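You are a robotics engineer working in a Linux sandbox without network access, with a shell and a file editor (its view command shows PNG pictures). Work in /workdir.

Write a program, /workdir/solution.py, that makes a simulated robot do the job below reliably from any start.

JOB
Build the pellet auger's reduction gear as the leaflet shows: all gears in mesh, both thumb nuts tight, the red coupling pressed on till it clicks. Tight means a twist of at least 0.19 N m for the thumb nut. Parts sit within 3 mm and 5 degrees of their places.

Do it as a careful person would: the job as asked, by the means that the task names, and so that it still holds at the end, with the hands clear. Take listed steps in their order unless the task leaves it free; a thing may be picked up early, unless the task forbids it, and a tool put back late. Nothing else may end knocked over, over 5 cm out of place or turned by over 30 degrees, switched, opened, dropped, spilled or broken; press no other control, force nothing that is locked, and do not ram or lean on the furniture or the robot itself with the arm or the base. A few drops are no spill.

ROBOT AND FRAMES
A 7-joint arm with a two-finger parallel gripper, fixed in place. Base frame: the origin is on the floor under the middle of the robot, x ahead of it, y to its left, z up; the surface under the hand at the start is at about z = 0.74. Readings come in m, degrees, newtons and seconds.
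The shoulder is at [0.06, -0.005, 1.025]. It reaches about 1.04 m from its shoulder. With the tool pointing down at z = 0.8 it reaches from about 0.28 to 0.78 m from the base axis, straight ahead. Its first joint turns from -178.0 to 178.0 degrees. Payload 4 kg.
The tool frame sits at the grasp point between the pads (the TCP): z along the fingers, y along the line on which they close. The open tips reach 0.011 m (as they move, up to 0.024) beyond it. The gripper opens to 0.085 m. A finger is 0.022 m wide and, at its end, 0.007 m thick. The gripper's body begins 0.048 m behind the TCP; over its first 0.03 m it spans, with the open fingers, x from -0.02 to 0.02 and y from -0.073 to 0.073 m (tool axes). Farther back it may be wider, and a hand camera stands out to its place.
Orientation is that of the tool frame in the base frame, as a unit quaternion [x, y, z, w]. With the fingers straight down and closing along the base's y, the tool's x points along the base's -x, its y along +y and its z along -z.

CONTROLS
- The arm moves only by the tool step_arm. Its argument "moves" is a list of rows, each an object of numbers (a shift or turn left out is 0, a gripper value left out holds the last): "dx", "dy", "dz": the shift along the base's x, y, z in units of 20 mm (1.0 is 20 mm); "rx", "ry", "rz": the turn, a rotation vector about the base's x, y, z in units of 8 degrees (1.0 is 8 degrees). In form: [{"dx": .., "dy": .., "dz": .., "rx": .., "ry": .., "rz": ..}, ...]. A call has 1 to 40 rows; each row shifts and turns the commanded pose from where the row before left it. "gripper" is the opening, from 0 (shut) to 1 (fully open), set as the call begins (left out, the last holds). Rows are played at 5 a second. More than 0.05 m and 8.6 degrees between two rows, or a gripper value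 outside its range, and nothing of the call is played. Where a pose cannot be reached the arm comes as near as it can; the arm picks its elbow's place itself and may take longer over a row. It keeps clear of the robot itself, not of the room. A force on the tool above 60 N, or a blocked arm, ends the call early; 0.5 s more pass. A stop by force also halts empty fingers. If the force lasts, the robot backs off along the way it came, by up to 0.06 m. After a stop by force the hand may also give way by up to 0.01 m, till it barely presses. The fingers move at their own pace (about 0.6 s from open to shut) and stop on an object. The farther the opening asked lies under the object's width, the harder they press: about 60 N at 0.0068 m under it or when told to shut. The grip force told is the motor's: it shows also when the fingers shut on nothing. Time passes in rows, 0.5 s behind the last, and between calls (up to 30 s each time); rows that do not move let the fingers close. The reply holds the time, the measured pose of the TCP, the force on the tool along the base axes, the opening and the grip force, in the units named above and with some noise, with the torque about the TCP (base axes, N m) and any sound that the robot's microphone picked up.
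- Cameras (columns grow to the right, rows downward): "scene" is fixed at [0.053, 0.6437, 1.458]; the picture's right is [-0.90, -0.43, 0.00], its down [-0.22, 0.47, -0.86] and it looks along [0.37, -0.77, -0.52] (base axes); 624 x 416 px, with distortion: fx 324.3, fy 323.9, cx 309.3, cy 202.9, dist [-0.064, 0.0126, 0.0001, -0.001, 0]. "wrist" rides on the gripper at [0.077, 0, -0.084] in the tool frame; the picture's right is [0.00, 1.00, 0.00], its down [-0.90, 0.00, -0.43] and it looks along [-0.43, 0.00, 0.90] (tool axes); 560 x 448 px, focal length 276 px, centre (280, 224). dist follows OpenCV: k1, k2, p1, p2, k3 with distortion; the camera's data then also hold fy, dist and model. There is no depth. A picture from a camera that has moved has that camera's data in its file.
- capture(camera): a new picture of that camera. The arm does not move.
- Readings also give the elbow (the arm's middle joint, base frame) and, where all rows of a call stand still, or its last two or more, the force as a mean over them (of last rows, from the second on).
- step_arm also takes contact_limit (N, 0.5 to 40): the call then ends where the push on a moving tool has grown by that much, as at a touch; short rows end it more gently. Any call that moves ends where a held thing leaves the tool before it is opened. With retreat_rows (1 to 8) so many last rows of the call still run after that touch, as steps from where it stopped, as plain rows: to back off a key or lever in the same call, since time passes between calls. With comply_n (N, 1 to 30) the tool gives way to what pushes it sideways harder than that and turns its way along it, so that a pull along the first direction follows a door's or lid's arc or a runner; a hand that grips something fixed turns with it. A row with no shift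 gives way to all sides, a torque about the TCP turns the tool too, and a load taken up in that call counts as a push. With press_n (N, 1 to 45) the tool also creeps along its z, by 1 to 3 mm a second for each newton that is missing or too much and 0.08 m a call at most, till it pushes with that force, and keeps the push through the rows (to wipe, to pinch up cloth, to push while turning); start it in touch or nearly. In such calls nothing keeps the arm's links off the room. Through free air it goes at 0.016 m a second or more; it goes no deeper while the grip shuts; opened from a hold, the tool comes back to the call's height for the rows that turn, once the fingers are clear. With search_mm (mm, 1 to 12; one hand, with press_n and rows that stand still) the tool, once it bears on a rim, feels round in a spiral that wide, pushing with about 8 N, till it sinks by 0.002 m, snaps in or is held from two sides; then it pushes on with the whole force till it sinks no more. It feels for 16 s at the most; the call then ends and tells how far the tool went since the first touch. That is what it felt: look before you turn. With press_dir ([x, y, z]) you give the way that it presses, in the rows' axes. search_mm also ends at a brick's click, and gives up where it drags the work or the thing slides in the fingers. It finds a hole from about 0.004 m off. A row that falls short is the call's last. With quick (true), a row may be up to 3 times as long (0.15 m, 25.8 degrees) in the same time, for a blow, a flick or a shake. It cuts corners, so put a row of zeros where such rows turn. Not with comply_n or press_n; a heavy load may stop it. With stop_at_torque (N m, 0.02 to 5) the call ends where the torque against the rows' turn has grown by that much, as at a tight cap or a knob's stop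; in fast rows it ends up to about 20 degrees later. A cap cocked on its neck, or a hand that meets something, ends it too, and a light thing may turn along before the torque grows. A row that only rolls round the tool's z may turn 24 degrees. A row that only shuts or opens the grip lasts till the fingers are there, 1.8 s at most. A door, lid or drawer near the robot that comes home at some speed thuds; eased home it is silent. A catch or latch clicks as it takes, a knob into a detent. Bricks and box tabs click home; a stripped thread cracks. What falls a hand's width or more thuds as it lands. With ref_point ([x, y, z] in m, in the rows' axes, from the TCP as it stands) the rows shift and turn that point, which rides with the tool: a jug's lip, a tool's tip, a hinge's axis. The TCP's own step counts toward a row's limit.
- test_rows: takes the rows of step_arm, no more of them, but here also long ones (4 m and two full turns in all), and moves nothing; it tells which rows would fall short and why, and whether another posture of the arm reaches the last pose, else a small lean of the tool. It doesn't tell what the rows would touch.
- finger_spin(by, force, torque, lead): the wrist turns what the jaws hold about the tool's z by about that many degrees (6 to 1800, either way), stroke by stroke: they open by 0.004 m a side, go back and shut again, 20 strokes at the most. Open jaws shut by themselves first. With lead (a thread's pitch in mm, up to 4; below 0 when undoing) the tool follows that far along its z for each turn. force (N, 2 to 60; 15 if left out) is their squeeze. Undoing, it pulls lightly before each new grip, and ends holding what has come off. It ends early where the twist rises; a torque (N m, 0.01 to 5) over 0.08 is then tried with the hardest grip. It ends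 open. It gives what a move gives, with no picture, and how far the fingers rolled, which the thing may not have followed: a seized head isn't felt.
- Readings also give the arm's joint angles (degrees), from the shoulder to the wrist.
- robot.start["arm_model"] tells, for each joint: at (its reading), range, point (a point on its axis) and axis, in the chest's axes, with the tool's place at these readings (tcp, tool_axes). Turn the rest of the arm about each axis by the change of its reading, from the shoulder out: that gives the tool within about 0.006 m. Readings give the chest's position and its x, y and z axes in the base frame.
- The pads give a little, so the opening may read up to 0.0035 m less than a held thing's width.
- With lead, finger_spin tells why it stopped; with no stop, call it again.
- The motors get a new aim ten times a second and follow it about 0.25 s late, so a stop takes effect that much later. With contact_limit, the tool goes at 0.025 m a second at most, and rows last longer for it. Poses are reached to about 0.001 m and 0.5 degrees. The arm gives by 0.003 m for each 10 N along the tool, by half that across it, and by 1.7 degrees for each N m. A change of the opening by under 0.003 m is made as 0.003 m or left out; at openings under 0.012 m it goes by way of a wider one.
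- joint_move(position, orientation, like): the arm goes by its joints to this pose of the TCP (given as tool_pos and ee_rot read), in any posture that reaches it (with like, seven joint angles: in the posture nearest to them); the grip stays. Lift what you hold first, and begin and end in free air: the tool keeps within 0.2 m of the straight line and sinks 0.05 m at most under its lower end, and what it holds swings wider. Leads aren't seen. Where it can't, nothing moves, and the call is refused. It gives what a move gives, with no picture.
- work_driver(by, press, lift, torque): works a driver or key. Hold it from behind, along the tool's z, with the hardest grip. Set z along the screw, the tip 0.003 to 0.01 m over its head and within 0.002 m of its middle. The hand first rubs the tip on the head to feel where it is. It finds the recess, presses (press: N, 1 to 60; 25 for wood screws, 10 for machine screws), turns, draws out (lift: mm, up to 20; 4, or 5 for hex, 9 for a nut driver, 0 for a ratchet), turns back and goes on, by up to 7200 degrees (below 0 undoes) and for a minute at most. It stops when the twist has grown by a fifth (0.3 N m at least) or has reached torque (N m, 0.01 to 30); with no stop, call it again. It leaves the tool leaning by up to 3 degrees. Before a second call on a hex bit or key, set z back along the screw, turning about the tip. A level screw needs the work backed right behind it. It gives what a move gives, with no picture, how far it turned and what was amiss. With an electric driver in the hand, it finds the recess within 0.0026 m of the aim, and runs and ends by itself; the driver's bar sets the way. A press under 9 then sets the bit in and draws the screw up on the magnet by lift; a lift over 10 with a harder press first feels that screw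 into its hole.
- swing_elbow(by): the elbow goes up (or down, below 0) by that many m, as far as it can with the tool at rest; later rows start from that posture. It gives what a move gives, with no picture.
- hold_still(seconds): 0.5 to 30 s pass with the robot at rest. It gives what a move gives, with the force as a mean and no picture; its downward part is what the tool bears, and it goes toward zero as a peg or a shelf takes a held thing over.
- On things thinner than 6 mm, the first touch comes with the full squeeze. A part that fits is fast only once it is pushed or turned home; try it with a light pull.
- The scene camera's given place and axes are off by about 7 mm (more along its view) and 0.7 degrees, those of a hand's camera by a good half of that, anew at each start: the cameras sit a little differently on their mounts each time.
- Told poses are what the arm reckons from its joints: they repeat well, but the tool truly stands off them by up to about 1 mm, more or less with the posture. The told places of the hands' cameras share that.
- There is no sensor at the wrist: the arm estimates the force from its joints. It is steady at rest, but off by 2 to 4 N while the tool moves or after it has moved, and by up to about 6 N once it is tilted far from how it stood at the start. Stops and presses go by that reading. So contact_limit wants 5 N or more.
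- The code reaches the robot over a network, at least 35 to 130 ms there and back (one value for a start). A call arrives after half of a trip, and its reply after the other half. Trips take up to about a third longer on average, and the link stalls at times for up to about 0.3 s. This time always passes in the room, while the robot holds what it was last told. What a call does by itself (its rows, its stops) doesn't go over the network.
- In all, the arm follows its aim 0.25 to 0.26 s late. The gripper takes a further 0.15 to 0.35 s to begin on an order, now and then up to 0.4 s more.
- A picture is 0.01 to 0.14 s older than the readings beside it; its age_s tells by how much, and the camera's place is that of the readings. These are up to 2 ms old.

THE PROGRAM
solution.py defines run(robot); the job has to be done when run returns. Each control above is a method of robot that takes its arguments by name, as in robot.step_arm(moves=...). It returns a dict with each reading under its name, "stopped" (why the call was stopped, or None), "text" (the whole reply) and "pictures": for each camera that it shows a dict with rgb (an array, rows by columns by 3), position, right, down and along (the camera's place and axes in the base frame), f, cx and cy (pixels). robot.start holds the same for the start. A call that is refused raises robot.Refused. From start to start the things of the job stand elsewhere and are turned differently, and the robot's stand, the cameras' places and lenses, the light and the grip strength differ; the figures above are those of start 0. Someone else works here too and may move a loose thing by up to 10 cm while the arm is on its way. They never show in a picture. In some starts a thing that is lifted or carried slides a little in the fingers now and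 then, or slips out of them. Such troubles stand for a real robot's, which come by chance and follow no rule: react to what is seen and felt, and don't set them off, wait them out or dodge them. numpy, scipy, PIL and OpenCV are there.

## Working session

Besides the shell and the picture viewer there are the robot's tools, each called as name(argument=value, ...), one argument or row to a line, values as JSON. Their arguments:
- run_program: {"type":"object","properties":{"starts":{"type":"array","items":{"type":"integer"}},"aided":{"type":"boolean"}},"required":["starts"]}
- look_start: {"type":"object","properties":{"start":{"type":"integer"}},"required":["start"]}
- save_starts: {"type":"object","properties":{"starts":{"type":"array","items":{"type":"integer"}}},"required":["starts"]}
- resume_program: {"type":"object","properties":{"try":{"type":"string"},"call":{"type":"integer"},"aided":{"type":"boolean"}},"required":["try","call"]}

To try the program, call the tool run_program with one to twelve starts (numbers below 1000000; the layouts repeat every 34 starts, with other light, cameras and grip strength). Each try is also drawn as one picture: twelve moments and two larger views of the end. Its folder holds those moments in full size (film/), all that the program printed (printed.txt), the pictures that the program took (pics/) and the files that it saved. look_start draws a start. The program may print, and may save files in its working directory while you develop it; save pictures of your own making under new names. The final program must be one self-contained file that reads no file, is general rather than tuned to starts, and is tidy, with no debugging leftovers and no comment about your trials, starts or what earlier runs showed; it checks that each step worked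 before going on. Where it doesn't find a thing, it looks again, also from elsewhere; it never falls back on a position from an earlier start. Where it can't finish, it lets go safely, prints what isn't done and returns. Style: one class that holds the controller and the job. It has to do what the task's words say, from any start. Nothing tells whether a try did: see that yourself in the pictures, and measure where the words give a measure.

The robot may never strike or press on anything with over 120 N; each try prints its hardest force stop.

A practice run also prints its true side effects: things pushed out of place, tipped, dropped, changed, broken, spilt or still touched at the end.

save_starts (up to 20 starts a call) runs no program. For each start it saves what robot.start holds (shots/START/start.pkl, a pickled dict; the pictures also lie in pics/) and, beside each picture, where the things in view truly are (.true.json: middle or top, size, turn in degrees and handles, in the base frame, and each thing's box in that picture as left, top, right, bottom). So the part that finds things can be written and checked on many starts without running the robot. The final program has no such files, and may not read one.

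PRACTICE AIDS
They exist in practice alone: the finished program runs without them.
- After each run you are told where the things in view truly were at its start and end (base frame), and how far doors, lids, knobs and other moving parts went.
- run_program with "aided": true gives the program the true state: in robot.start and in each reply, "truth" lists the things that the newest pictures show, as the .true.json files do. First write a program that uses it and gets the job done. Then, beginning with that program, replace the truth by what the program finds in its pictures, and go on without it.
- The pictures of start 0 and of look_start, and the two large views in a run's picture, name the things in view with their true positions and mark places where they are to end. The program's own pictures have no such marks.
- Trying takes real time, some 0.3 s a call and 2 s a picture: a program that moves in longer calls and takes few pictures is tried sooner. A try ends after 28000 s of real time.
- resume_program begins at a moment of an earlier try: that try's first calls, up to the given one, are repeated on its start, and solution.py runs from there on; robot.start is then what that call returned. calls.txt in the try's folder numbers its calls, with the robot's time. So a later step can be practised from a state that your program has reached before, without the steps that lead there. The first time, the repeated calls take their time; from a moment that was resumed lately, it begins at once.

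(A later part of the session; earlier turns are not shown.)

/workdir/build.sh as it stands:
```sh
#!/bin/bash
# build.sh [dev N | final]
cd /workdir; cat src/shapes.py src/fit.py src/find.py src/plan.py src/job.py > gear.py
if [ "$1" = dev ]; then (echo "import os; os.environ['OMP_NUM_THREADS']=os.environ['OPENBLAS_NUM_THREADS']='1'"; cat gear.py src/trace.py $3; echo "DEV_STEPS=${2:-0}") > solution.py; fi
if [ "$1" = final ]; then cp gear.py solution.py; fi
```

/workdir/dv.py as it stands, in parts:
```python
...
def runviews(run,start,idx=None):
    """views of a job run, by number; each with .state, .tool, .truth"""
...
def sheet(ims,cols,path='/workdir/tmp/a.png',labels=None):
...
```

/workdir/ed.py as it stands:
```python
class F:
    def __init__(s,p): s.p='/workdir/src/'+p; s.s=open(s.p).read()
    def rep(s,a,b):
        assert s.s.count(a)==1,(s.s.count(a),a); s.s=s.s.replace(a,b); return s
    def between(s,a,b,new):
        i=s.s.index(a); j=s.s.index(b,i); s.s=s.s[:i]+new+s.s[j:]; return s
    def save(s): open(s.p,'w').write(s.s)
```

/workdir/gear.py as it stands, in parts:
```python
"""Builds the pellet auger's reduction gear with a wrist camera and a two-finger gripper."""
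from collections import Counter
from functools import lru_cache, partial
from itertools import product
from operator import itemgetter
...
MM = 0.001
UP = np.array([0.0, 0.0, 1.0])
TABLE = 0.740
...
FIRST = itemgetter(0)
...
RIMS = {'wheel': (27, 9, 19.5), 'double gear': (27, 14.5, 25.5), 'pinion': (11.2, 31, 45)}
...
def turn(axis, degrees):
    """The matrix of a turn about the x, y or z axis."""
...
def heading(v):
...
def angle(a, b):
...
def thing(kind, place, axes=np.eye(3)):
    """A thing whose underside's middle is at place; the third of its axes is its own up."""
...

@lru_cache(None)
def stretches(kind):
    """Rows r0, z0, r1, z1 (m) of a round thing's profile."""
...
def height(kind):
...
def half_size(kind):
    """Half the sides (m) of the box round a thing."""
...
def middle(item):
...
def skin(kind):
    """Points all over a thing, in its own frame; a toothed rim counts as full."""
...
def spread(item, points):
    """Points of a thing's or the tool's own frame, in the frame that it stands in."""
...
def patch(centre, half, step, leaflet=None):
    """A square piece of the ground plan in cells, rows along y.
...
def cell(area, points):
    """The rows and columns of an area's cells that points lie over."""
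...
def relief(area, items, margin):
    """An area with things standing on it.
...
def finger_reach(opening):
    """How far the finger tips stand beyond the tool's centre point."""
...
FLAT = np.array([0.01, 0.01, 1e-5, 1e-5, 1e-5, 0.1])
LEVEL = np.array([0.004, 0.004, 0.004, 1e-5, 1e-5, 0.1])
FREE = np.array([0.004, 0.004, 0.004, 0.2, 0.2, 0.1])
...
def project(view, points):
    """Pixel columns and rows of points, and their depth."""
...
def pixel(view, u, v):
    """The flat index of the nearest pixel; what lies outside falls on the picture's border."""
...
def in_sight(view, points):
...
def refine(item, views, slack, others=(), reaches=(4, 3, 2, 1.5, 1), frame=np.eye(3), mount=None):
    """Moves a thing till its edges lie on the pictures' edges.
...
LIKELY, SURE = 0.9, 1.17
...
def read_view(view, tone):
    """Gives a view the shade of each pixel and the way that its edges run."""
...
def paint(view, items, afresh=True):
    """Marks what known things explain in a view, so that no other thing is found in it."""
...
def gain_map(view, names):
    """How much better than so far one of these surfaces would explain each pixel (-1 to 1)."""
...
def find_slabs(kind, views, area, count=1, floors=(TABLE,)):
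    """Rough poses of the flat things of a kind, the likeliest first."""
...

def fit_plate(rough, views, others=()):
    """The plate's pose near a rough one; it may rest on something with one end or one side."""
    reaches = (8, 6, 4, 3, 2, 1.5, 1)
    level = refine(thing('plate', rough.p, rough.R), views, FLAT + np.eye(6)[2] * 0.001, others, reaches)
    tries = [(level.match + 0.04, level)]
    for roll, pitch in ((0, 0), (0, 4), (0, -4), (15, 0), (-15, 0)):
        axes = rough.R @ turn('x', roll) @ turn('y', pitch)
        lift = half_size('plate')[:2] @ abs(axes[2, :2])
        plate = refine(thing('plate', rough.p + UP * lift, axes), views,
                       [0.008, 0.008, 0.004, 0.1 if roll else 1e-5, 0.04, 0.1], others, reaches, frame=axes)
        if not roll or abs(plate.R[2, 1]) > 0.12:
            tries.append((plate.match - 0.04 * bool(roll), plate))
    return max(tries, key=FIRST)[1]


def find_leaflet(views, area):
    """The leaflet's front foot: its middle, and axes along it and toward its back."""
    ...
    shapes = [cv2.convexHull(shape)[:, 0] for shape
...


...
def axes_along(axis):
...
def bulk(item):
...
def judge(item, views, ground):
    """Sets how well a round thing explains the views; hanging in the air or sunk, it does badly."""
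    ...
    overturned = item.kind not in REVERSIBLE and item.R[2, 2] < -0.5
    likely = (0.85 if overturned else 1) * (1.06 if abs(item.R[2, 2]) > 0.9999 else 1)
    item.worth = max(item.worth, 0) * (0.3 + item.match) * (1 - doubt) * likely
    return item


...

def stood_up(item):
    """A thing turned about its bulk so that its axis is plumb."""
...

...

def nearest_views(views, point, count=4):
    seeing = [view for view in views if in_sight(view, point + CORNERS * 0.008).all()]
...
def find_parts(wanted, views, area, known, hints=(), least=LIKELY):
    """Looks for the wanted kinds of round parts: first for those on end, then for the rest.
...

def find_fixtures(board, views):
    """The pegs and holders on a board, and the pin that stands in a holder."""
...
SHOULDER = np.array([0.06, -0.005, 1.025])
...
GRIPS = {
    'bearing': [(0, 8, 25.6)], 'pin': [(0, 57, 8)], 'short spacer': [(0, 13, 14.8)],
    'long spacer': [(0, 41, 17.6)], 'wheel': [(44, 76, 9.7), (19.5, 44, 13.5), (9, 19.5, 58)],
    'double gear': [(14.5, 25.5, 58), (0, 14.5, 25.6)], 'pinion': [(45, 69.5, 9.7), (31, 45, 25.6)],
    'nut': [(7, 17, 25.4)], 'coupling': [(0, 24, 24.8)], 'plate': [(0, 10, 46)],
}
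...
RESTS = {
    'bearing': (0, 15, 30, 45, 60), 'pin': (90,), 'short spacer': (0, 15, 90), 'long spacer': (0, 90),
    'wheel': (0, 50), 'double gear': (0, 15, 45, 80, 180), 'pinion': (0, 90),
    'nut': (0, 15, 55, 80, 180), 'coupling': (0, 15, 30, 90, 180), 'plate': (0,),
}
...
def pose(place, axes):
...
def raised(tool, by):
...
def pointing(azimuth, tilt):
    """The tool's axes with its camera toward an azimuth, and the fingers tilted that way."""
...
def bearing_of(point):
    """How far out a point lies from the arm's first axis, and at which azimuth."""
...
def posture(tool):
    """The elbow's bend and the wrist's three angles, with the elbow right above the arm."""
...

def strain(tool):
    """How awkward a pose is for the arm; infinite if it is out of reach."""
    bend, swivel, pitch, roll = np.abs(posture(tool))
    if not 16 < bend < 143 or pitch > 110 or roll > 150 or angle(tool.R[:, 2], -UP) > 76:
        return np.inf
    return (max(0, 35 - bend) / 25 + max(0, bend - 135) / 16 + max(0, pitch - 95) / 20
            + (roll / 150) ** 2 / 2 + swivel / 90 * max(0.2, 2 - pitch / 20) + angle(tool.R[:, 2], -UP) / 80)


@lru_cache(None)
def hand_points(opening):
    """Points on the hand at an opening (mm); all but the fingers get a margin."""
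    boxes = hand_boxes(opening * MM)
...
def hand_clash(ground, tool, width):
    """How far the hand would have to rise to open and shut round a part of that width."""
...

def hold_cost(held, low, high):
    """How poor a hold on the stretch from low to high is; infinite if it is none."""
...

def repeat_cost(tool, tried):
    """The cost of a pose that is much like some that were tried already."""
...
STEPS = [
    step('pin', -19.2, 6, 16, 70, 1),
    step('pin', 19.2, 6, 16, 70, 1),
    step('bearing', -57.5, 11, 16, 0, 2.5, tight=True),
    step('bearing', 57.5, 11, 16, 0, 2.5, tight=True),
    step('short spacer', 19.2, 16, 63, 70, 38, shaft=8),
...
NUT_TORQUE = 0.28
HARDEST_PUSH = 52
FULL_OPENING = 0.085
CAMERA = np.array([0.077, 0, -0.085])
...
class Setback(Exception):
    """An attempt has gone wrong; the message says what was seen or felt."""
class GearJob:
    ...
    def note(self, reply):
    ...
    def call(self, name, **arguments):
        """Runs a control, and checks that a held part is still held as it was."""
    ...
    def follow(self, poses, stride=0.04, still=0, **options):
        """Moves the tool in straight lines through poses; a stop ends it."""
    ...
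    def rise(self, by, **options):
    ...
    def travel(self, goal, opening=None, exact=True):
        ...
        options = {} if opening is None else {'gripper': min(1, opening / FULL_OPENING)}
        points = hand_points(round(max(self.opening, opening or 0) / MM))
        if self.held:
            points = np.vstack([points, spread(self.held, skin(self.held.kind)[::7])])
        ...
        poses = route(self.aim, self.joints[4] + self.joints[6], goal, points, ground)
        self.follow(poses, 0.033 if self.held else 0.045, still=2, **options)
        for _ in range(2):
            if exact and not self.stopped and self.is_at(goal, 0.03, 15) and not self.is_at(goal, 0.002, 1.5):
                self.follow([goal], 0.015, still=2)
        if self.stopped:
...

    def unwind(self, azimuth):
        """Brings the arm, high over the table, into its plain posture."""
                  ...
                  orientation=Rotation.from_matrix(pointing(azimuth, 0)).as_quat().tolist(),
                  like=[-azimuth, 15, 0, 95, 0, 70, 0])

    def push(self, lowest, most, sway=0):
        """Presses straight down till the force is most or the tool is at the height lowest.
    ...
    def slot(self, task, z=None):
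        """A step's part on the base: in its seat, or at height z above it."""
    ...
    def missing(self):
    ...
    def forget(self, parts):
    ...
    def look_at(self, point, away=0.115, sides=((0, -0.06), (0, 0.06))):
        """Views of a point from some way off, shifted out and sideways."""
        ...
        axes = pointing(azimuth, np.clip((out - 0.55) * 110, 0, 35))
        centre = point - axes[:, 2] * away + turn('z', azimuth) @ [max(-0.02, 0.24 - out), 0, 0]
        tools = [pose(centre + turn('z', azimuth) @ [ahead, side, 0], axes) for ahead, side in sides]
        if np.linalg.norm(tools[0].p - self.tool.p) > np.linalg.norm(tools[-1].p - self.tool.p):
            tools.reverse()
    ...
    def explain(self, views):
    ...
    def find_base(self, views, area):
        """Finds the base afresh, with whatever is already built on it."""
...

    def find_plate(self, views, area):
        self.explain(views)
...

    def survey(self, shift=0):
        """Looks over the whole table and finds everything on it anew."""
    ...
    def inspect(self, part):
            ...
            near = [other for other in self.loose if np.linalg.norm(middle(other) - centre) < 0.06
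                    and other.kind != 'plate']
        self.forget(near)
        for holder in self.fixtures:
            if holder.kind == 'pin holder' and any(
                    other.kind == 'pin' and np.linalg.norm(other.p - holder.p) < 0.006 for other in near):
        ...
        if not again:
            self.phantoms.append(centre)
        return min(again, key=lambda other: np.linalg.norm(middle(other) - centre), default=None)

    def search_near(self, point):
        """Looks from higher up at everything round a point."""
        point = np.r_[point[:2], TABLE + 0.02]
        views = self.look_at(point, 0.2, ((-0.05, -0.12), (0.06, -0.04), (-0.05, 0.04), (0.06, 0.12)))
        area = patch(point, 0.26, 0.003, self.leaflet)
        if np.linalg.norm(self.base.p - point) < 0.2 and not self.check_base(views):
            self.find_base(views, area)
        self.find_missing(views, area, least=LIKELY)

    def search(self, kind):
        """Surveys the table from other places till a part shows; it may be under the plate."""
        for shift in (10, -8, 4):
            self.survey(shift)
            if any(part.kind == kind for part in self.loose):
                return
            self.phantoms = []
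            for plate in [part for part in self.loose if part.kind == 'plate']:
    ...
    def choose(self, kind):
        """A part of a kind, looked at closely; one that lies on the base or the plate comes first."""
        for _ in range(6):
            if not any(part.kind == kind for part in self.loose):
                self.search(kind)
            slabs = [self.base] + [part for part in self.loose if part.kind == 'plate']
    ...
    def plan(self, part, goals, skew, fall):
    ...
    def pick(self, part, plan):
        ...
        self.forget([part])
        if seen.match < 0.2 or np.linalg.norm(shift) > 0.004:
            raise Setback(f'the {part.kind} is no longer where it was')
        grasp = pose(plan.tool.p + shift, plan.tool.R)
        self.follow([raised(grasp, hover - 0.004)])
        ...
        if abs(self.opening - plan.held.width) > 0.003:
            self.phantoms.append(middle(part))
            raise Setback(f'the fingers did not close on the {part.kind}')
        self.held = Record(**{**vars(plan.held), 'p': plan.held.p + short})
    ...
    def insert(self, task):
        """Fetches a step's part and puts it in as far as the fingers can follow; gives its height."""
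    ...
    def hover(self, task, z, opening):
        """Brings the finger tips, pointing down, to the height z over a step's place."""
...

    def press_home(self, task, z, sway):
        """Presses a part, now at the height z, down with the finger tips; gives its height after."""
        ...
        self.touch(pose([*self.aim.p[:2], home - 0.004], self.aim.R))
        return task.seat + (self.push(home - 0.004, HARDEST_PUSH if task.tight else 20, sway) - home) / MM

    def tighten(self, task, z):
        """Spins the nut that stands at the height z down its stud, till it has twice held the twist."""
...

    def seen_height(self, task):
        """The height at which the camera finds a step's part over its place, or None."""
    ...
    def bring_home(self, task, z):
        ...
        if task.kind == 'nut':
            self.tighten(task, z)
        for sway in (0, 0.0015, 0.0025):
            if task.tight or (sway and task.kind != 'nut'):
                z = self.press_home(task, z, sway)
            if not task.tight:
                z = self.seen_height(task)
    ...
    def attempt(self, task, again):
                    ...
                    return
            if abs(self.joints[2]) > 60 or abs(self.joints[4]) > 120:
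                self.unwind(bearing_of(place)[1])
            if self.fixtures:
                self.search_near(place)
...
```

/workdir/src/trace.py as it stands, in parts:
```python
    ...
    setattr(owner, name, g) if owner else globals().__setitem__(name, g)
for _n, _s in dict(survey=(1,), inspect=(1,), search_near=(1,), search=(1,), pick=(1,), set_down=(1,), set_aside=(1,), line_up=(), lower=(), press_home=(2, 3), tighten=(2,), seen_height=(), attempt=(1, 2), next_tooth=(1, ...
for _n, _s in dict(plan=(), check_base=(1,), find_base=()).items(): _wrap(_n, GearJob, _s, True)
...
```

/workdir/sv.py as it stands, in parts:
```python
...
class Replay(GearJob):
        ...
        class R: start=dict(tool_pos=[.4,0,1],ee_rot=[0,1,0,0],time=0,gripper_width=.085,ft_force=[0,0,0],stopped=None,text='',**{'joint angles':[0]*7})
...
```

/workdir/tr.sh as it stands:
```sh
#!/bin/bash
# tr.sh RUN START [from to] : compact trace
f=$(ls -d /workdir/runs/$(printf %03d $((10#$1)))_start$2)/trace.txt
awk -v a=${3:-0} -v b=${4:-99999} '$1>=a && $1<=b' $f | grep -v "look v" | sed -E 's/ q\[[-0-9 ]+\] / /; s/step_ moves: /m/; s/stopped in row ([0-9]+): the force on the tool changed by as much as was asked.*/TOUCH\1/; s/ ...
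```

View /workdir/tmp/a.png

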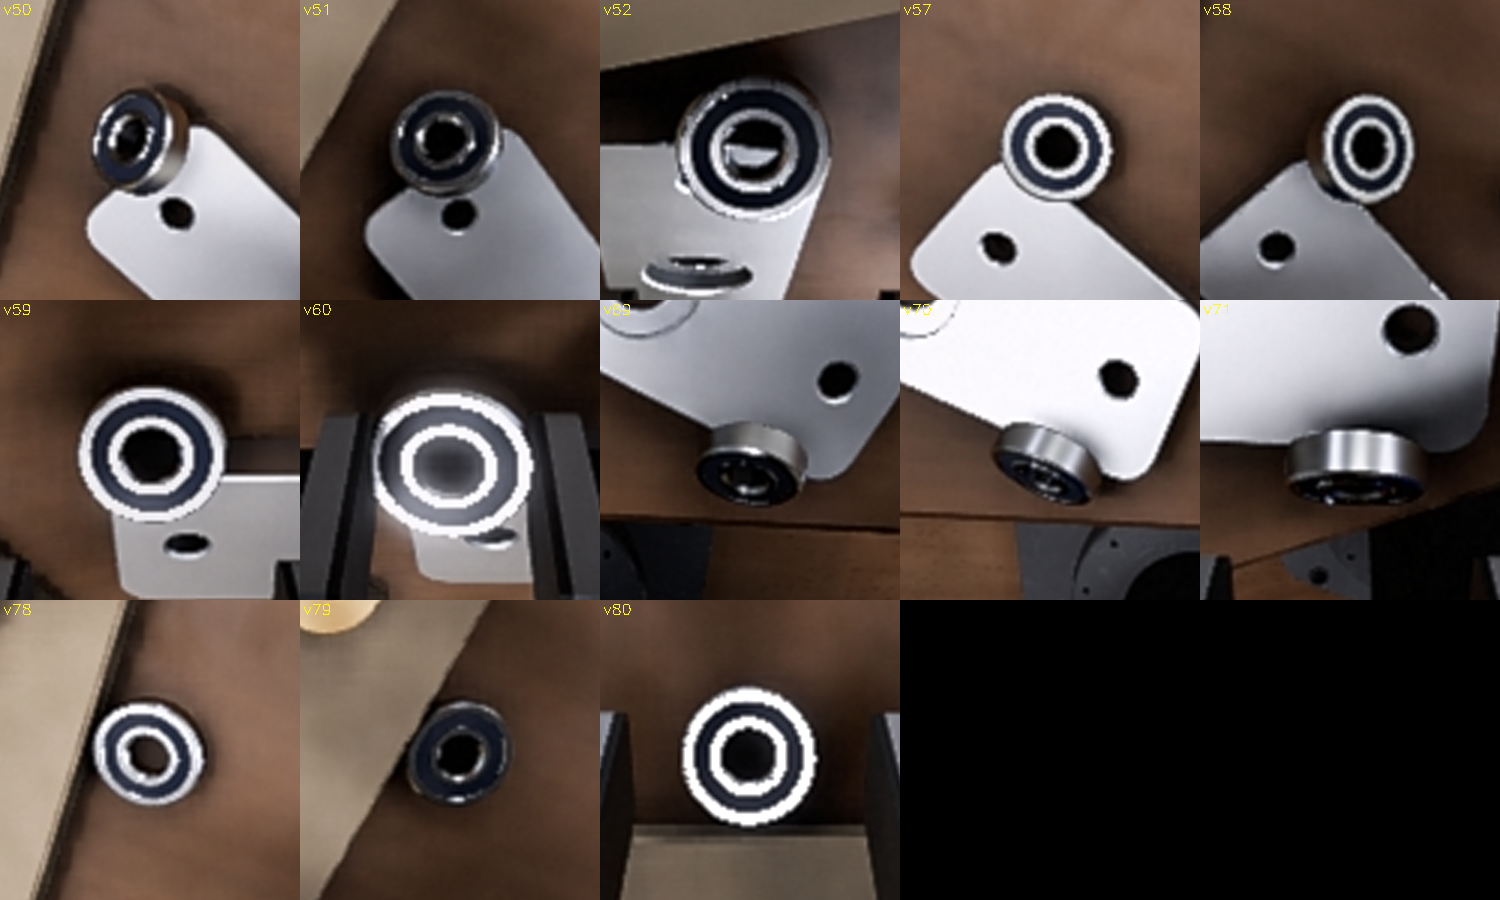

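```bash
cd /workdir && W=200 ./tr.sh 26 36 200 222 | grep -E 'inspect|find_parts|plan|pick' | cut -c1-190; python3 tmp/z.py 26 36 48,49,50@.372,-.03,.752; cat > tmp/t1.py <<'EOF'
import sys; sys.path.insert(0,'/workdir')
from dv import *
V=runviews(26,36,[48,49]); vs=[read_view(v,v.state['tone']) for v in V.values()]; st=vs[0].state
P=np.array([t['centre'] for t in vs[0].truth if 'bearing' in t['name'] and t['tilt']>20][0]); print(P)
old=[p for p in st['loose'] if np.linalg.norm(middle(p)-P)<.02]; print([(middle(p),angle(p.R[:,2],UP),heading(p.R[:,2])) for p in old])
known=[st['base']]+st['fixtures']+[p for p in st['loose'] if np.linalg.norm(middle(p)-P)>.02]
for v in vs: paint(v,known)
area=patch(P,.13,.002); g=relief(area,known,.002)
for az in range(0,360,45):
  for t in (25,50):
    it=thing('bearing',[0,0,0],turn('z',az)@turn('y',t)); it.p+=P-bulk(it)
    r=judge(refine(it,vs,FREE,known,(3,2,1.5,1)),vs,g); print(az,t,'->',(middle(r)-P)*1e3,round(angle(r.R[:,2],UP)),round(heading(r.R[:,2])),'m%.2f c%.2f e%.2f q%.2f w%.0f'%(r.match,r.colour,r.edge,r.quality,r.worth))
EOF
OMP_NUM_THREADS=1 python3 tmp/t1.py
```

```text
 205.8  inspect <bearing [.4197 .0245 .7443] t10 m.53 q1.51>
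 211.2   find_parts [bearing,pinion] -> [<bearing [.4196 .0258 .7467] t19 m.54 q1.55>] cpu1.2
 211.2  inspect -> <bearing [.4196 .0258 .7467] t19 m.54 q1.55> cpu1.4
 211.2  plan  -> <plan c1.90 skew0 tilt19 held[.2 -0. 27.9] w26 lift1.2 q[103. -7. 51. -58.] goal[.5365 .1533 .751] gt0 q[94. 0. 41. 25.]>
 211.2  pick <bearing [.4196 .0258 .7467] t19 m.54 q1.55>
48 []
49 []
50 []
[0.42 0.03 0.75]
[(array([0.42, 0.02, 0.75]), np.float64(10.396515242898237), np.float64(-0.7786086093483312))]
0 25 -> [-0.14  0.38 -1.35] 19 -14 m0.55 c0.51 e0.51 q1.56 w466
0 50 -> [-0.53 -0.03  0.14] 49 2 m0.57 c0.57 e0.56 q1.69 w554
45 25 -> [ 0.12 -0.45  0.39] 27 44 m0.48 c0.48 e0.52 q1.48 w414
45 50 -> [-0.17 -0.    0.66] 50 47 m0.46 c0.44 e0.41 q1.31 w331
90 25 -> [-0.89 -0.12 -0.71] 26 80 m0.42 c0.40 e0.36 q1.18 w271
90 50 -> [-0.79  0.14 -1.27] 47 86 m0.41 c0.35 e0.25 q1.01 w180
135 25 -> [-0.65  0.19  0.16] 21 134 m0.41 c0.35 e0.38 q1.14 w263
135 50 -> [-0.83  0.14  0.21] 45 132 m0.42 c0.22 e0.12 q0.77 w59
180 25 -> [-0.65 -0.1   0.2 ] 20 179 m0.42 c0.36 e0.34 q1.11 w250
180 50 -> [ 0.09  0.5  -0.03] 54 -179 m0.40 c0.06 e0.15 q0.62 w20
225 25 -> [0.25 0.33 0.03] 24 -130 m0.43 c0.42 e0.41 q1.26 w316
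225 50 -> [-0.13  0.04  0.16] 48 -135 m0.42 c0.29 e0.15 q0.86 w84
270 25 -> [-0.48 -0.04  0.53] 24 -93 m0.44 c0.43 e0.40 q1.26 w311
270 50 -> [-0.65  0.15 -1.19] 50 -90 m0.43 c0.39 e0.26 q1.09 w204
315 25 -> [0.48 0.26 0.53] 22 -48 m0.49 c0.50 e0.49 q1.48 w405
315 50 -> [-0.23  0.01  0.32] 52 -42 m0.44 c0.43 e0.38 q1.26 w303
```

View /workdir/tmp/a.png

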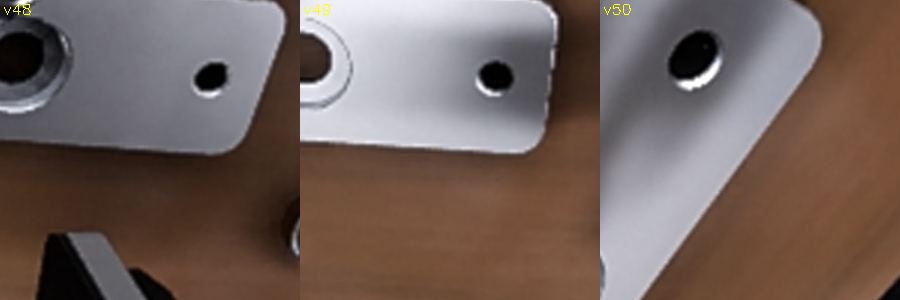

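```bash
cd /workdir && cp -r src tmp/src_026 && cat > e1.py <<'EOF'
from ed import F
F('shapes.py').rep("from collections import Counter\n", "from collections import Counter\nfrom contextlib import suppress\n").save()

F('find.py').between("def fit_plate(", "def find_leaflet(", '''def cover_plate(rough, views):
    """The pose near a rough one in which the plate, however it leans, best covers what is steel."""
    along = np.linspace(-118, 118, 14)
    face = [(x, y, 5) for x in along for y in (-17, 0, 17)]
    round_it = [(x, y, 5) for x in along for y in (-29, 29)] + list(product((-131, 131), (-15, 0, 15), [5]))
    maps, draw = [gain_map(view, ['steel']) for view in views], np.random.default_rng(0)
    mean, doubt = np.r_[middle(rough), heading(rough.R[:, 0]), 0, 0], np.array([0.02] * 3 + [10, 15, 15])
    for _ in range(12):
        guesses = mean + doubt * draw.normal(size=(1500, 6))
        axes = Rotation.from_euler('ZYX', guesses[:, 3:], degrees=True).as_matrix()
        points = guesses[:, None, :3] + np.array(face + round_it) * MM @ axes.transpose(0, 2, 1)
        gain = sum(values.ravel()[pixel(view, *project(view, points)[:2])].clip(0) * in_sight(view, points)
                   for view, values in zip(views, maps))
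        best = guesses[np.argsort(gain[:, len(face):].mean(1) - gain[:, :len(face)].mean(1))[:60]]
        mean, doubt = best.mean(0), 0.3 * doubt + 0.8 * best.std(0)
    axes = Rotation.from_euler('ZYX', mean[3:], degrees=True).as_matrix()
    return thing('plate', mean[:3] - axes[:, 2] * height('plate') / 2, axes)


def fit_plate(rough, views, others):
    """The plate's pose near a rough one; it may rest on something with one end or one side."""
    reaches = (8, 6, 4, 3, 2, 1.5, 1)
    level = refine(thing('plate', rough.p, rough.R), views, FLAT + np.eye(6)[2] * 0.001, others, reaches)
    tries = [(level.match + 0.04, level)]
    guesses = [(cover_plate(rough, views), 0.1)] if level.match < 0.6 else []
    for roll, pitch in ((0, 0), (0, 4), (0, -4), (15, 0), (-15, 0)):
        axes = rough.R @ turn('x', roll) @ turn('y', pitch)
        lift = half_size('plate')[:2] @ abs(axes[2, :2])
        guesses.append((thing('plate', rough.p + UP * lift, axes), 0.1 if roll else 1e-5))
    for plate, roll in guesses:
        refine(plate, views, [0.008, 0.008, 0.004, roll, 0.04, 0.1], others, reaches, frame=plate.R)
        if roll < 0.1 or np.hypot(*plate.R[2, :2]) > 0.12:
            tries.append((plate.match - 0.04 * (roll == 0.1), plate))
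    return max(tries, key=FIRST)[1]


def find_plate(views, area, others):
    """The plate, as a list of one or none: first looked for lying, then propped up."""
    tries = []
    for lifts in ((0, height('board')), (0.025, 0.04, 0.055)):
        if all(plate.match < 0.5 for plate in tries):
            tries += [fit_plate(rough, nearest_views(views, rough.p, 5), others)
                      for rough in find_slabs('plate', views, area, floors=TABLE + np.array(lifts))]
    return sorted((plate for plate in tries if plate.match > 0.3), key=lambda plate: plate.match)[-1:]


''').rep('''    likely = (0.85 if overturned else 1) * (1.06 if abs(item.R[2, 2]) > 0.9999 else 1)
''', '''    likely = (0.85 if overturned else 1) * (1.06 if is_plumb(item) else 1.12 if is_level(item) else 1)
''').between("def stood_up(", "def nearest_views(", '''def is_plumb(item):
    return abs(item.R[2, 2]) > 0.9999


def is_level(item):
    return abs(item.R[2, 2]) < 0.001


def swung(item, axis):
    """A round thing turned about its bulk so that it has that axis."""
    other = thing(item.kind, [0, 0, 0], axes_along(axis))
    other.p += bulk(item) - bulk(other)
    return other


def settle(guesses, views, others, ground):
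    """The best of some rough poses of a part, once each has been fitted and judged."""
    others = [other for other in others if np.linalg.norm(middle(other) - guesses[0].p) < 0.15]
    reaches = (5, 4, 3, 2, 2, 1.5, 1) if guesses[0].kind in RIMS else (3, 2, 1.5, 1)

    def fitted(item, slack):
        return judge(refine(item, views, slack, others, reaches), views, ground)

    tries = [fitted(swung(item, item.R[:, 2] * UP), LEVEL) for item in guesses[-2:] if abs(item.R[2, 2]) > 0.93]
    best = max((fitted(item, FREE) for item in guesses), key=lambda item: item.worth)
    if abs(best.R[2, 2]) < 0.45 and 90 in RESTS[best.kind]:
        tries.append(fitted(swung(best, best.R[:, 2] * [1, 1, 0]), LEVEL))
    return max(tries + [best], key=lambda item: item.worth)


def bed_down(item, ground):
    """Puts a thing that lies square exactly on what bears it: pictures tell heights less well."""
    under = cell(ground, bulk(item))
    gap = min(spread(item, skin(item.kind))[:, 2].min() - [ground.top[under], ground.floor[under]], key=abs)
    if (is_plumb(item) or is_level(item)) and abs(gap) < 0.0035:
        item.p = item.p - UP * gap
    return item


''').save()

F('plan.py').rep("""'bearing': [(0, 8, 25.6)], 'pin'""", """'bearing': [(0, 8, 25.6)], 'pin'""").rep("'nut': (0, 15, 55, 80, 180)", "'nut': (0, 15, 55, 90, 180)").between("def strain(", "@lru_cache(None)\ndef hand_points", '''def strain(tool):
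    """How awkward a pose is for the arm; infinite if it is out of reach, or near a joint's end."""
    bend, swivel, pitch, roll = posture(tool)
    tilt = angle(tool.R[:, 2], -UP)
    if not 16 < bend < 143 - tilt / 5 or abs(pitch) > 108 or abs(roll) > 150 or tilt > 62:
        return np.inf
    folded = max(0, 35 - bend) / 25 + max(0, bend - 135 + tilt / 4) / 16
    wrist = max(0, pitch - 95) / 20 + max(0, 10 - pitch) / 40 + abs(swivel) / 90 * max(0.2, 2 - abs(pitch) / 20)
    return folded + wrist + (roll / 150) ** 2 / 2 + tilt / 120 + (tilt / 60) ** 4


''').between("def hold_cost(", "def repeat_cost(", '''def hold_cost(held, low, high, least):
    """How poor a hold on the stretch from low to high is; infinite under an overlap of least mm."""
    reach = finger_reach(held.width)
    if held.kind == 'plate':
        overlap = high - (reach - held.p[2]) / held.R[2, 2] / MM if abs(held.R[2, 2]) > 0.9 else 0
        return abs(held.p[0]) / 0.04 + 2 * (1 - overlap / high) if overlap > 5 else np.inf
    x, _, z = (spread(held, np.linspace(low, high, 30)[:, None] * UP * MM) - UP * reach).T / MM
    overlap = (np.clip(-z / 3 - 0.5, 0, 1) * np.clip((11 - abs(x)) / 2, 0, 1) * (z > -36)).mean() * (high - low)
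    x, y, z = spread(held, skin(held.kind)[::3]).T
    pinched = (abs(x) < 0.0125) & (z < reach + 0.001) & (abs(y) > held.width / 2 + 0.001)
    if overlap < least or pinched.any() or z.min() < -0.03:
        return np.inf
    return 2 * max(0, 1 - overlap / min(high - low - 3.5, 19))


def tip_places(kind, low, high, skew):
    """Where the finger tips may go on a stretch of a part: x and z (mm) in its frame, and a cost."""
    if kind == 'plate':
        return product((0, -12, 12, -25, 25), (2, 4), [0])
    heights = np.arange(low + 0.5, high + 4, 2 + (high - low) // 12)
    sides = (0, -5, 5) if high - low < 14 and abs(skew) <= 10 else [0]
    return [(8 * np.sin(np.radians(skew)) + side, z, abs(side) / 6) for z in heights for side in sides]


def grasps(part, skew, grounds):
    """The ways to grip a part with the fingers skew degrees off its axis: cost, tool and hold."""
    close, wide = grounds
    least = 2 if is_plumb(part) or is_level(part) else 3.8
    frame = part.R if part.kind == 'plate' else axes_along(part.R[:, 2])
    turns = product((0, 180), (0, -8, 8, -16, 16)) if part.kind == 'plate' else product(range(0, 360, 15), [0])
    for around, roll in turns:
        seat = frame @ turn('z', around)
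        axes = seat @ turn('x', roll) @ pointing(0, skew)
        effort = strain(pose(middle(part) - axes[:, 2] * 0.022, axes)) + abs(roll) / 12
        if effort == np.inf or abs(axes[2, 1]) > 0.45:
            continue
        for rank, (low, high, width) in enumerate(GRIPS[part.kind]):
            for x, z, off_middle in tip_places(part.kind, low, high, skew):
                tool = pose(part.p + seat @ [x, 0, z] * MM - axes[:, 2] * finger_reach(width * MM), axes)
                lift = max(0, hand_clash(close, tool, width * MM))
                if lift > 0.012:
                    continue
                tool = raised(tool, lift)
                held = Record(kind=part.kind, p=(part.p - tool.p) @ axes * [1, 0, 1], R=pointing(0, skew).T,
                              width=width * MM)
                cost = effort + 0.3 * rank + off_middle + hold_cost(held, low, high, least)
                if cost < np.inf:
                    lever = np.hypot(*(bulk(part) - spread(tool, UP * 0.015))[:2])
                    yield cost + 5 * lever + 0.6 * (hand_clash(wide, tool, held.width) > 0.001), tool, held


''').save()

J = F('job.py')
J.s = J.s.replace(", 70, ", ", 50, ").replace("like=[-azimuth, 15, 0, 95, 0, 50, 0]", "like=[-azimuth, 15, 0, 95, 0, 70, 0]").replace("0, 2.5, tight=True", "0, 2.7, tight=True")
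J.rep('''HARDEST_PUSH = 52
''', '''# The tries at pressing a part home: the force, and how far the hand works to and fro (m).
PUSHES = ((38, 0), (38, 0.0015), (52, 0.0015), (52, 0.0025))
''')
J.rep('''        points = hand_points(round(max(self.opening, opening or 0) / MM))
''', '''        if abs(self.joints[2]) > 55 or abs(self.joints[4]) > 115:
            self.unwind(bearing_of(self.tool.p)[1])
        leaning = exact and angle(goal.R[:, 2], -UP) > 25
        self.lift_elbow(leaning)
        points = hand_points(round(max(self.opening, opening or 0) / MM))
''').rep('''still=2, **options)
        for _ in range(2):
''', '''still=2, **options)
        self.lift_elbow(leaning and not self.stopped)
        for _ in range(2):
''').between("    def unwind(", "    def push(", '''    def lift_elbow(self, needed=True):
        """Brings the elbow back over the arm, where the plans expect it."""
        if needed and abs(self.joints[2]) > 18:
            self.call('swing_elbow', by=0.3)

    def unwind(self, azimuth):
        """Brings the arm, high over the table, into its plain posture.

        Where a joint at its end bars the way up, the hand first turns toward plumb.
        """
        for _ in range(6):
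            self.rise(max(0, 1.0 - self.tool.p[2]), stride=0.03)
            if self.tool.p[2] > 0.99:
                break
            self.lift_elbow()
            out, toward = bearing_of(self.tool.p)
            shift = turn('z', toward) @ [np.clip(0.5 - out, -0.03, 0.03) * (self.tool.p[2] > 0.86), 0, 0.005]
            lean = Rotation.align_vectors(-UP, self.tool.R[:, 2])[0].as_rotvec()
            self.follow([pose(self.tool.p + shift, Rotation.from_rotvec(lean / 3).as_matrix() @ self.tool.R)])
        with suppress(self.robot.Refused):
            self.note(self.robot.joint_move(
                position=(SHOULDER + turn('z', azimuth) @ [0.45, 0, 0]).tolist(),
                orientation=Rotation.from_matrix(pointing(azimuth, 0)).as_quat().tolist(),
                like=[-azimuth, 15, 0, 95, 0, 70, 0]))
        self.aim = self.tool

''')
J.rep('''        centre = point - axes[:, 2] * away + turn('z', azimuth) @ [max(-0.02, 0.24 - out), 0, 0]
        tools = [pose(centre + turn('z', azimuth) @ [ahead, side, 0], axes) for ahead, side in sides]
''', '''        tools = [pose(point - axes[:, 2] * away + turn('z', azimuth) @ [max(ahead - 0.02, 0.23 - out), side, 0],
                      axes) for ahead, side in sides]
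''').between("    def find_plate(", "    def survey(", '''    def check_plate(self, views, point):
        """Corrects the place of a loose plate near a point, if the views show enough of it."""
        for plate in self.loose:
            if plate.kind == 'plate' and np.linalg.norm(plate.p - point) < 0.2:
                seen = refine(thing('plate', plate.p, plate.R), views, FLAT, self.known(but=plate),
                              reaches=(10, 8, 6, 4, 3, 2, 1.5, 1))
                if seen.match > 0.45:
                    plate.p, plate.R = seen.p, seen.R

    def find_missing(self, views, area, hints=(), least=SURE):
        if 'plate' in self.missing():
            self.explain(views)
            ground = relief(area, self.fixtures, area.step)
            self.loose += [bed_down(plate, ground) for plate in find_plate(views, area, self.known())]
        self.explain(views)
        wanted = [kind for kind in self.missing() if kind != 'plate']
        self.loose += find_parts(wanted, views, area, self.known(), hints, least)

''').rep('''                    and other.kind != 'plate']
        self.forget(near)
''', '''                    and other.kind != 'plate']
            self.check_plate(views, centre)
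        self.forget(near)
''').rep('''            self.phantoms.append(centre)
        return min(again, key=lambda other: np.linalg.norm(middle(other) - centre), default=None)
''', '''            self.phantoms.append(centre)
            return None
        part = min(again, key=lambda other: np.linalg.norm(middle(other) - centre))
        return part if part.kind == 'plate' else self.study(part, views)

    def study(self, part, views):
        """Makes sure of a round part's pose; a tilted one is looked at from two more sides."""
        if not is_plumb(part):
            views = views + self.look_at(middle(part), sides=((-0.055, 0), (0.06, 0)))
        self.forget([part])
        ground = relief(patch(part.p, 0.1, 0.002), self.known(), 0.002)
        if not is_plumb(part):
            self.explain(views)
            axes = [part.R @ turn('z', around) @ turn('y', 28) @ UP for around in range(0, 360, 45)]
            part = settle([swung(part, axis) for axis in [*axes, -part.R[:, 2], part.R[:, 2]]],
                          views, self.known(), ground)
        self.loose.append(bed_down(part, ground))
        return part
''').rep('''            self.find_base(views, area)
        self.find_missing(views, area, least=LIKELY)
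''', '''            self.find_base(views, area)
        self.check_plate(views, point)
        self.find_missing(views, area, least=LIKELY)
''').rep('''        for _ in range(6):
            if not any(part.kind == kind for part in self.loose):
''', '''        self.forget([part for part in self.loose if part.kind == kind
                     and sum(np.linalg.norm(middle(part) - place) < 0.012 for place in self.phantoms) > 1])
        for _ in range(6):
            if not any(part.kind == kind for part in self.loose):
''').rep('''np.linalg.norm(shift) > 0.004:
''', '''np.linalg.norm(shift) > 0.004:
            self.phantoms.append(middle(part))
''').rep('''            self.phantoms.append(middle(part))
            raise Setback(f'the fingers did not close''', '''            self.phantoms.append(middle(part))
            raise Setback(f'the fingers did not close''')
J.rep("def press_home(self, task, z, sway):", "def press_home(self, task, z, force, sway):").rep(
 "HARDEST_PUSH if task.tight else 20, sway)", "force if task.tight else 20, sway)").between("    def tighten(", "    def seen_height(", '''    def tighten(self, task):
        """Spins a nut down its stud, till it has twice held the twist."""
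        held = 0
        for _ in range(14):
            self.hover(task, task.seat + 6, 0.034)
            self.call('finger_spin', by=900, force=15, torque=NUT_TORQUE, lead=1.25)
            held = held + 1 if 'twist' in self.stopped else 0
            if held == 2:
                return
        raise Setback('the nut does not come tight')

''').rep('''            self.tighten(task, z)
        for sway in (0, 0.0015, 0.0025):
            if task.tight or (sway and task.kind != 'nut'):
                z = self.press_home(task, z, sway)
''', '''            self.tighten(task)
        for force, sway in PUSHES:
            if task.tight or (sway and task.kind != 'nut'):
                z = self.press_home(task, z, force, sway)
''').rep('''            if abs(self.joints[2]) > 60 or abs(self.joints[4]) > 120:
                self.unwind(bearing_of(place)[1])
''', '''            if self.tool.p[2] < place[2] + 0.04:
                self.unwind(bearing_of(place)[1])
''').save()
T = F('trace.py').rep("press_home=(2, 3), tighten=(2,)", "press_home=(2, 3, 4), tighten=(), study=(1,)").save()
EOF
python3 e1.py && ./build.sh && grep -n "step('" gear.py | head -20 && cat > tmp/t2.py <<'EOF'
import sys; sys.path.insert(0,'/workdir')
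from dv import *
V=runviews(26,50,[181,182,183,184]); vs=[read_view(v,v.state['tone']) for v in V.values()]; st=vs[0].state
from sv import Replay
j=Replay([]); j.__dict__.update(st); j.explain(vs)
print([t for t in vs[0].truth if 'plate' in t['name']])
t=time.time(); P=find_plate(vs,patch([.34,.33],.26,.003,j.leaflet),j.known()); print(time.time()-t)
np.set_printoptions(precision=4)
for p in P:
    print(middle(p),angle(p.R[:,2],UP),p.R[2],heading(p.R[:,0]),p.match)
    j.loose.append(p); task=STEPS[12]
    goals=[Record(p=j.slot(task).p,R=j.base.R@turn('z',s),spin=s,cost=0) for s in (0,180)]
    pl=j.plan(p,goals,20,.001); print(pl and (pl.cost,pl.held.p,angle(pl.tool.R[:,2],-UP)))
sheet([draw(v,P,1) for v in vs],2)
EOF
OMP_NUM_THREADS=1 python3 tmp/t2.py
```

```text
1338:    step('pin', -19.2, 6, 16, 50, 1),
1339:    step('pin', 19.2, 6, 16, 50, 1),
1340:    step('bearing', -57.5, 11, 16, 0, 2.7, tight=True),
1341:    step('bearing', 57.5, 11, 16, 0, 2.7, tight=True),
1342:    step('short spacer', 19.2, 16, 63, 50, 38, shaft=8),
1343:    step('wheel', -57.5, 10.5, 19, 50, 1),
1344:    step('double gear', -19.2, 16, 63, 30, 1, shaft=8, teeth=29),
1345:    step('short spacer', -19.2, 43, 63, 50, 12, shaft=8),
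1346:    step('double gear', 19.2, 29, 63, 30, 1, shaft=8, teeth=41),
1347:    step('long spacer', -111, 16, 79, 50, 45, shaft=8),
1348:    step('long spacer', 111, 16, 79, 50, 45, shaft=8),
1349:    step('pinion', 57.5, 11.5, 19, 50, 1, teeth=22.5),
1350:    step('plate', 0, 57, 79, 20, 1),
1351:    step('bearing', -57.5, 62, 87, 0, 6, shaft=9.7, tight=True),
1352:    step('bearing', 57.5, 62, 81.5, 0, 6, shaft=9.7, tight=True),
1353:    step('nut', -111, 67, 79, 0, 1),
1354:    step('nut', 111, 67, 79, 0, 1),
1355:    step('coupling', -57.5, 72.5, 87, 0, 1, tight=True),
[{'name': 'bearing plate', 'centre': [0.354, 0.333, 0.792], 'size': [0.25, 0.046, 0.01], 'yaw': -83.0, 'tilt': 23, 'foot_top_z': [0.739, 0.845]}]
1.0731403827667236
```

```bash
cd /workdir && cat >> tmp/t2.py <<'EOF'
area=patch([.34,.33],.26,.003,j.leaflet)
ims=[]
for lifts in ((0,.012),(.025,.04,.055)):
  for r in find_slabs('plate',vs,area,floors=TABLE+np.array(lifts)):
    print('rough',r.p,heading(r.R[:,0])); c=cover_plate(r,vs); print(' cover',middle(c),heading(c.R[:,0]),c.R[2])
ims=[np.dstack([((gain_map(v,['steel'])+1)*127).astype('u1')]*3) for v in vs]
sheet(ims,2)
EOF
OMP_NUM_THREADS=1 python3 tmp/t2.py
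```

```text
[{'name': 'bearing plate', 'centre': [0.354, 0.333, 0.792], 'size': [0.25, 0.046, 0.01], 'yaw': -83.0, 'tilt': 23, 'foot_top_z': [0.739, 0.845]}]
1.1295456886291504
rough [0.0866 0.1975 0.74  ] 3.0000000000000004
 cover [0.0949 0.1994 0.7594] 1.2311546531154027 [ 0.1141 -0.709   0.6959]
rough [0.1068 0.1968 0.765 ] 14.999999999999998
 cover [0.1334 0.1984 0.7584] 23.257120833375826 [ 0.5376 -0.6557  0.5301]
```

View /workdir/tmp/a.png

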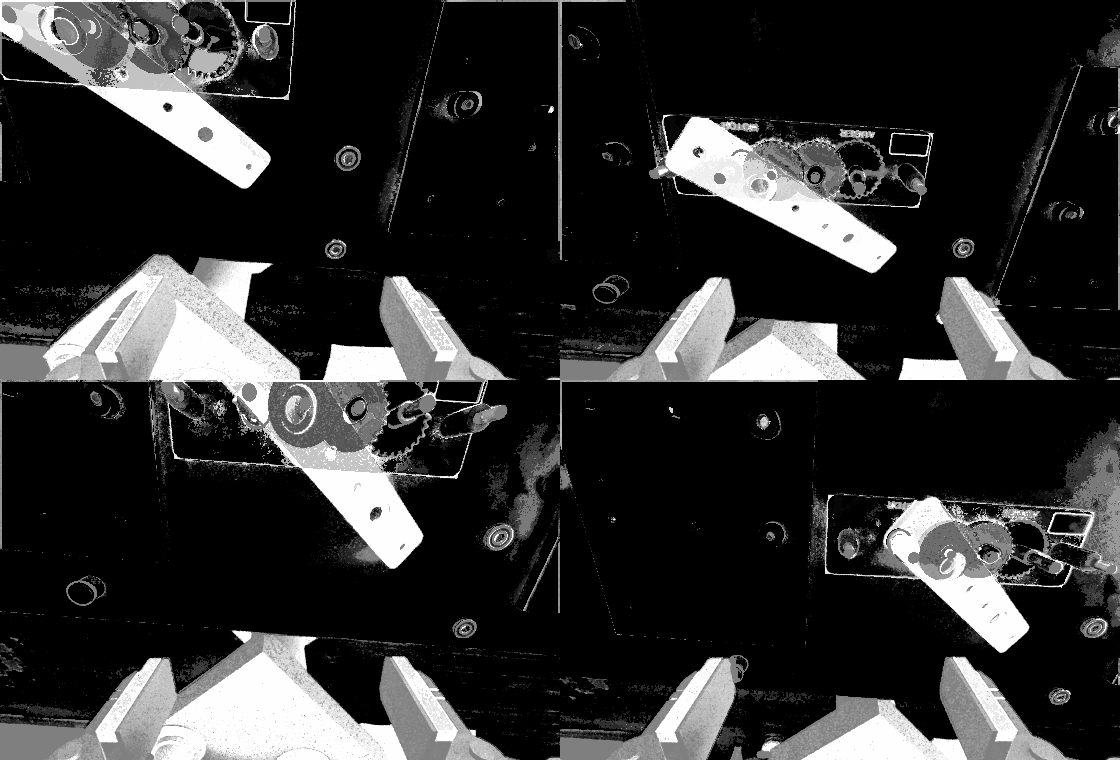

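```bash
cd /workdir && cat > e1.py <<'EOF'
from ed import F
F('find.py').rep('''    for lifts in ((0, height('board')), (0.025, 0.04, 0.055)):
''','''    for count, lifts in ((1, (0, height('board'))), (3, (0.01, 0.03, 0.05))):
''').rep("find_slabs('plate', views, area, floors=TABLE + np.array(lifts))","find_slabs('plate', views, area, count, TABLE + np.array(lifts))").save()
EOF
python3 e1.py && ./build.sh && sed -i 's/area,floors=TABLE+np.array(lifts))/area,3,TABLE+np.array(lifts))/; /^ims=\[np.dstack/d; /^sheet(ims,2)/d' tmp/t2.py && OMP_NUM_THREADS=1 python3 tmp/t2.py
```

```text
[{'name': 'bearing plate', 'centre': [0.354, 0.333, 0.792], 'size': [0.25, 0.046, 0.01], 'yaw': -83.0, 'tilt': 23, 'foot_top_z': [0.739, 0.845]}]
2.7934868335723877
[0.3546 0.3316 0.7937] 22.483677321974923 [0.3645 0.1157 0.924 ] 97.01292453423541 0.6676623587173521
(np.float64(0.861734423747525), array([ 0.0242, -0.    ,  0.0153]), np.float64(1.5961497857082658))
rough [0.0866 0.1975 0.74  ] 3.0000000000000004
 cover [0.0949 0.1994 0.7594] 1.2311546531154027 [ 0.1141 -0.709   0.6959]
rough [0.345  0.3411 0.752 ] 102.0
 cover [0.3525 0.3303 0.7879] 97.92217113363196 [0.333  0.1066 0.9369]
rough [0.1068 0.1968 0.765 ] 14.999999999999998
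 cover [0.1334 0.1984 0.7584] 23.257120833375826 [ 0.5376 -0.6557  0.5301]
rough [0.3473 0.3446 0.765 ] 102.0
 cover [0.3524 0.3303 0.7875] 97.87622533019082 [0.333  0.115  0.9359]
```

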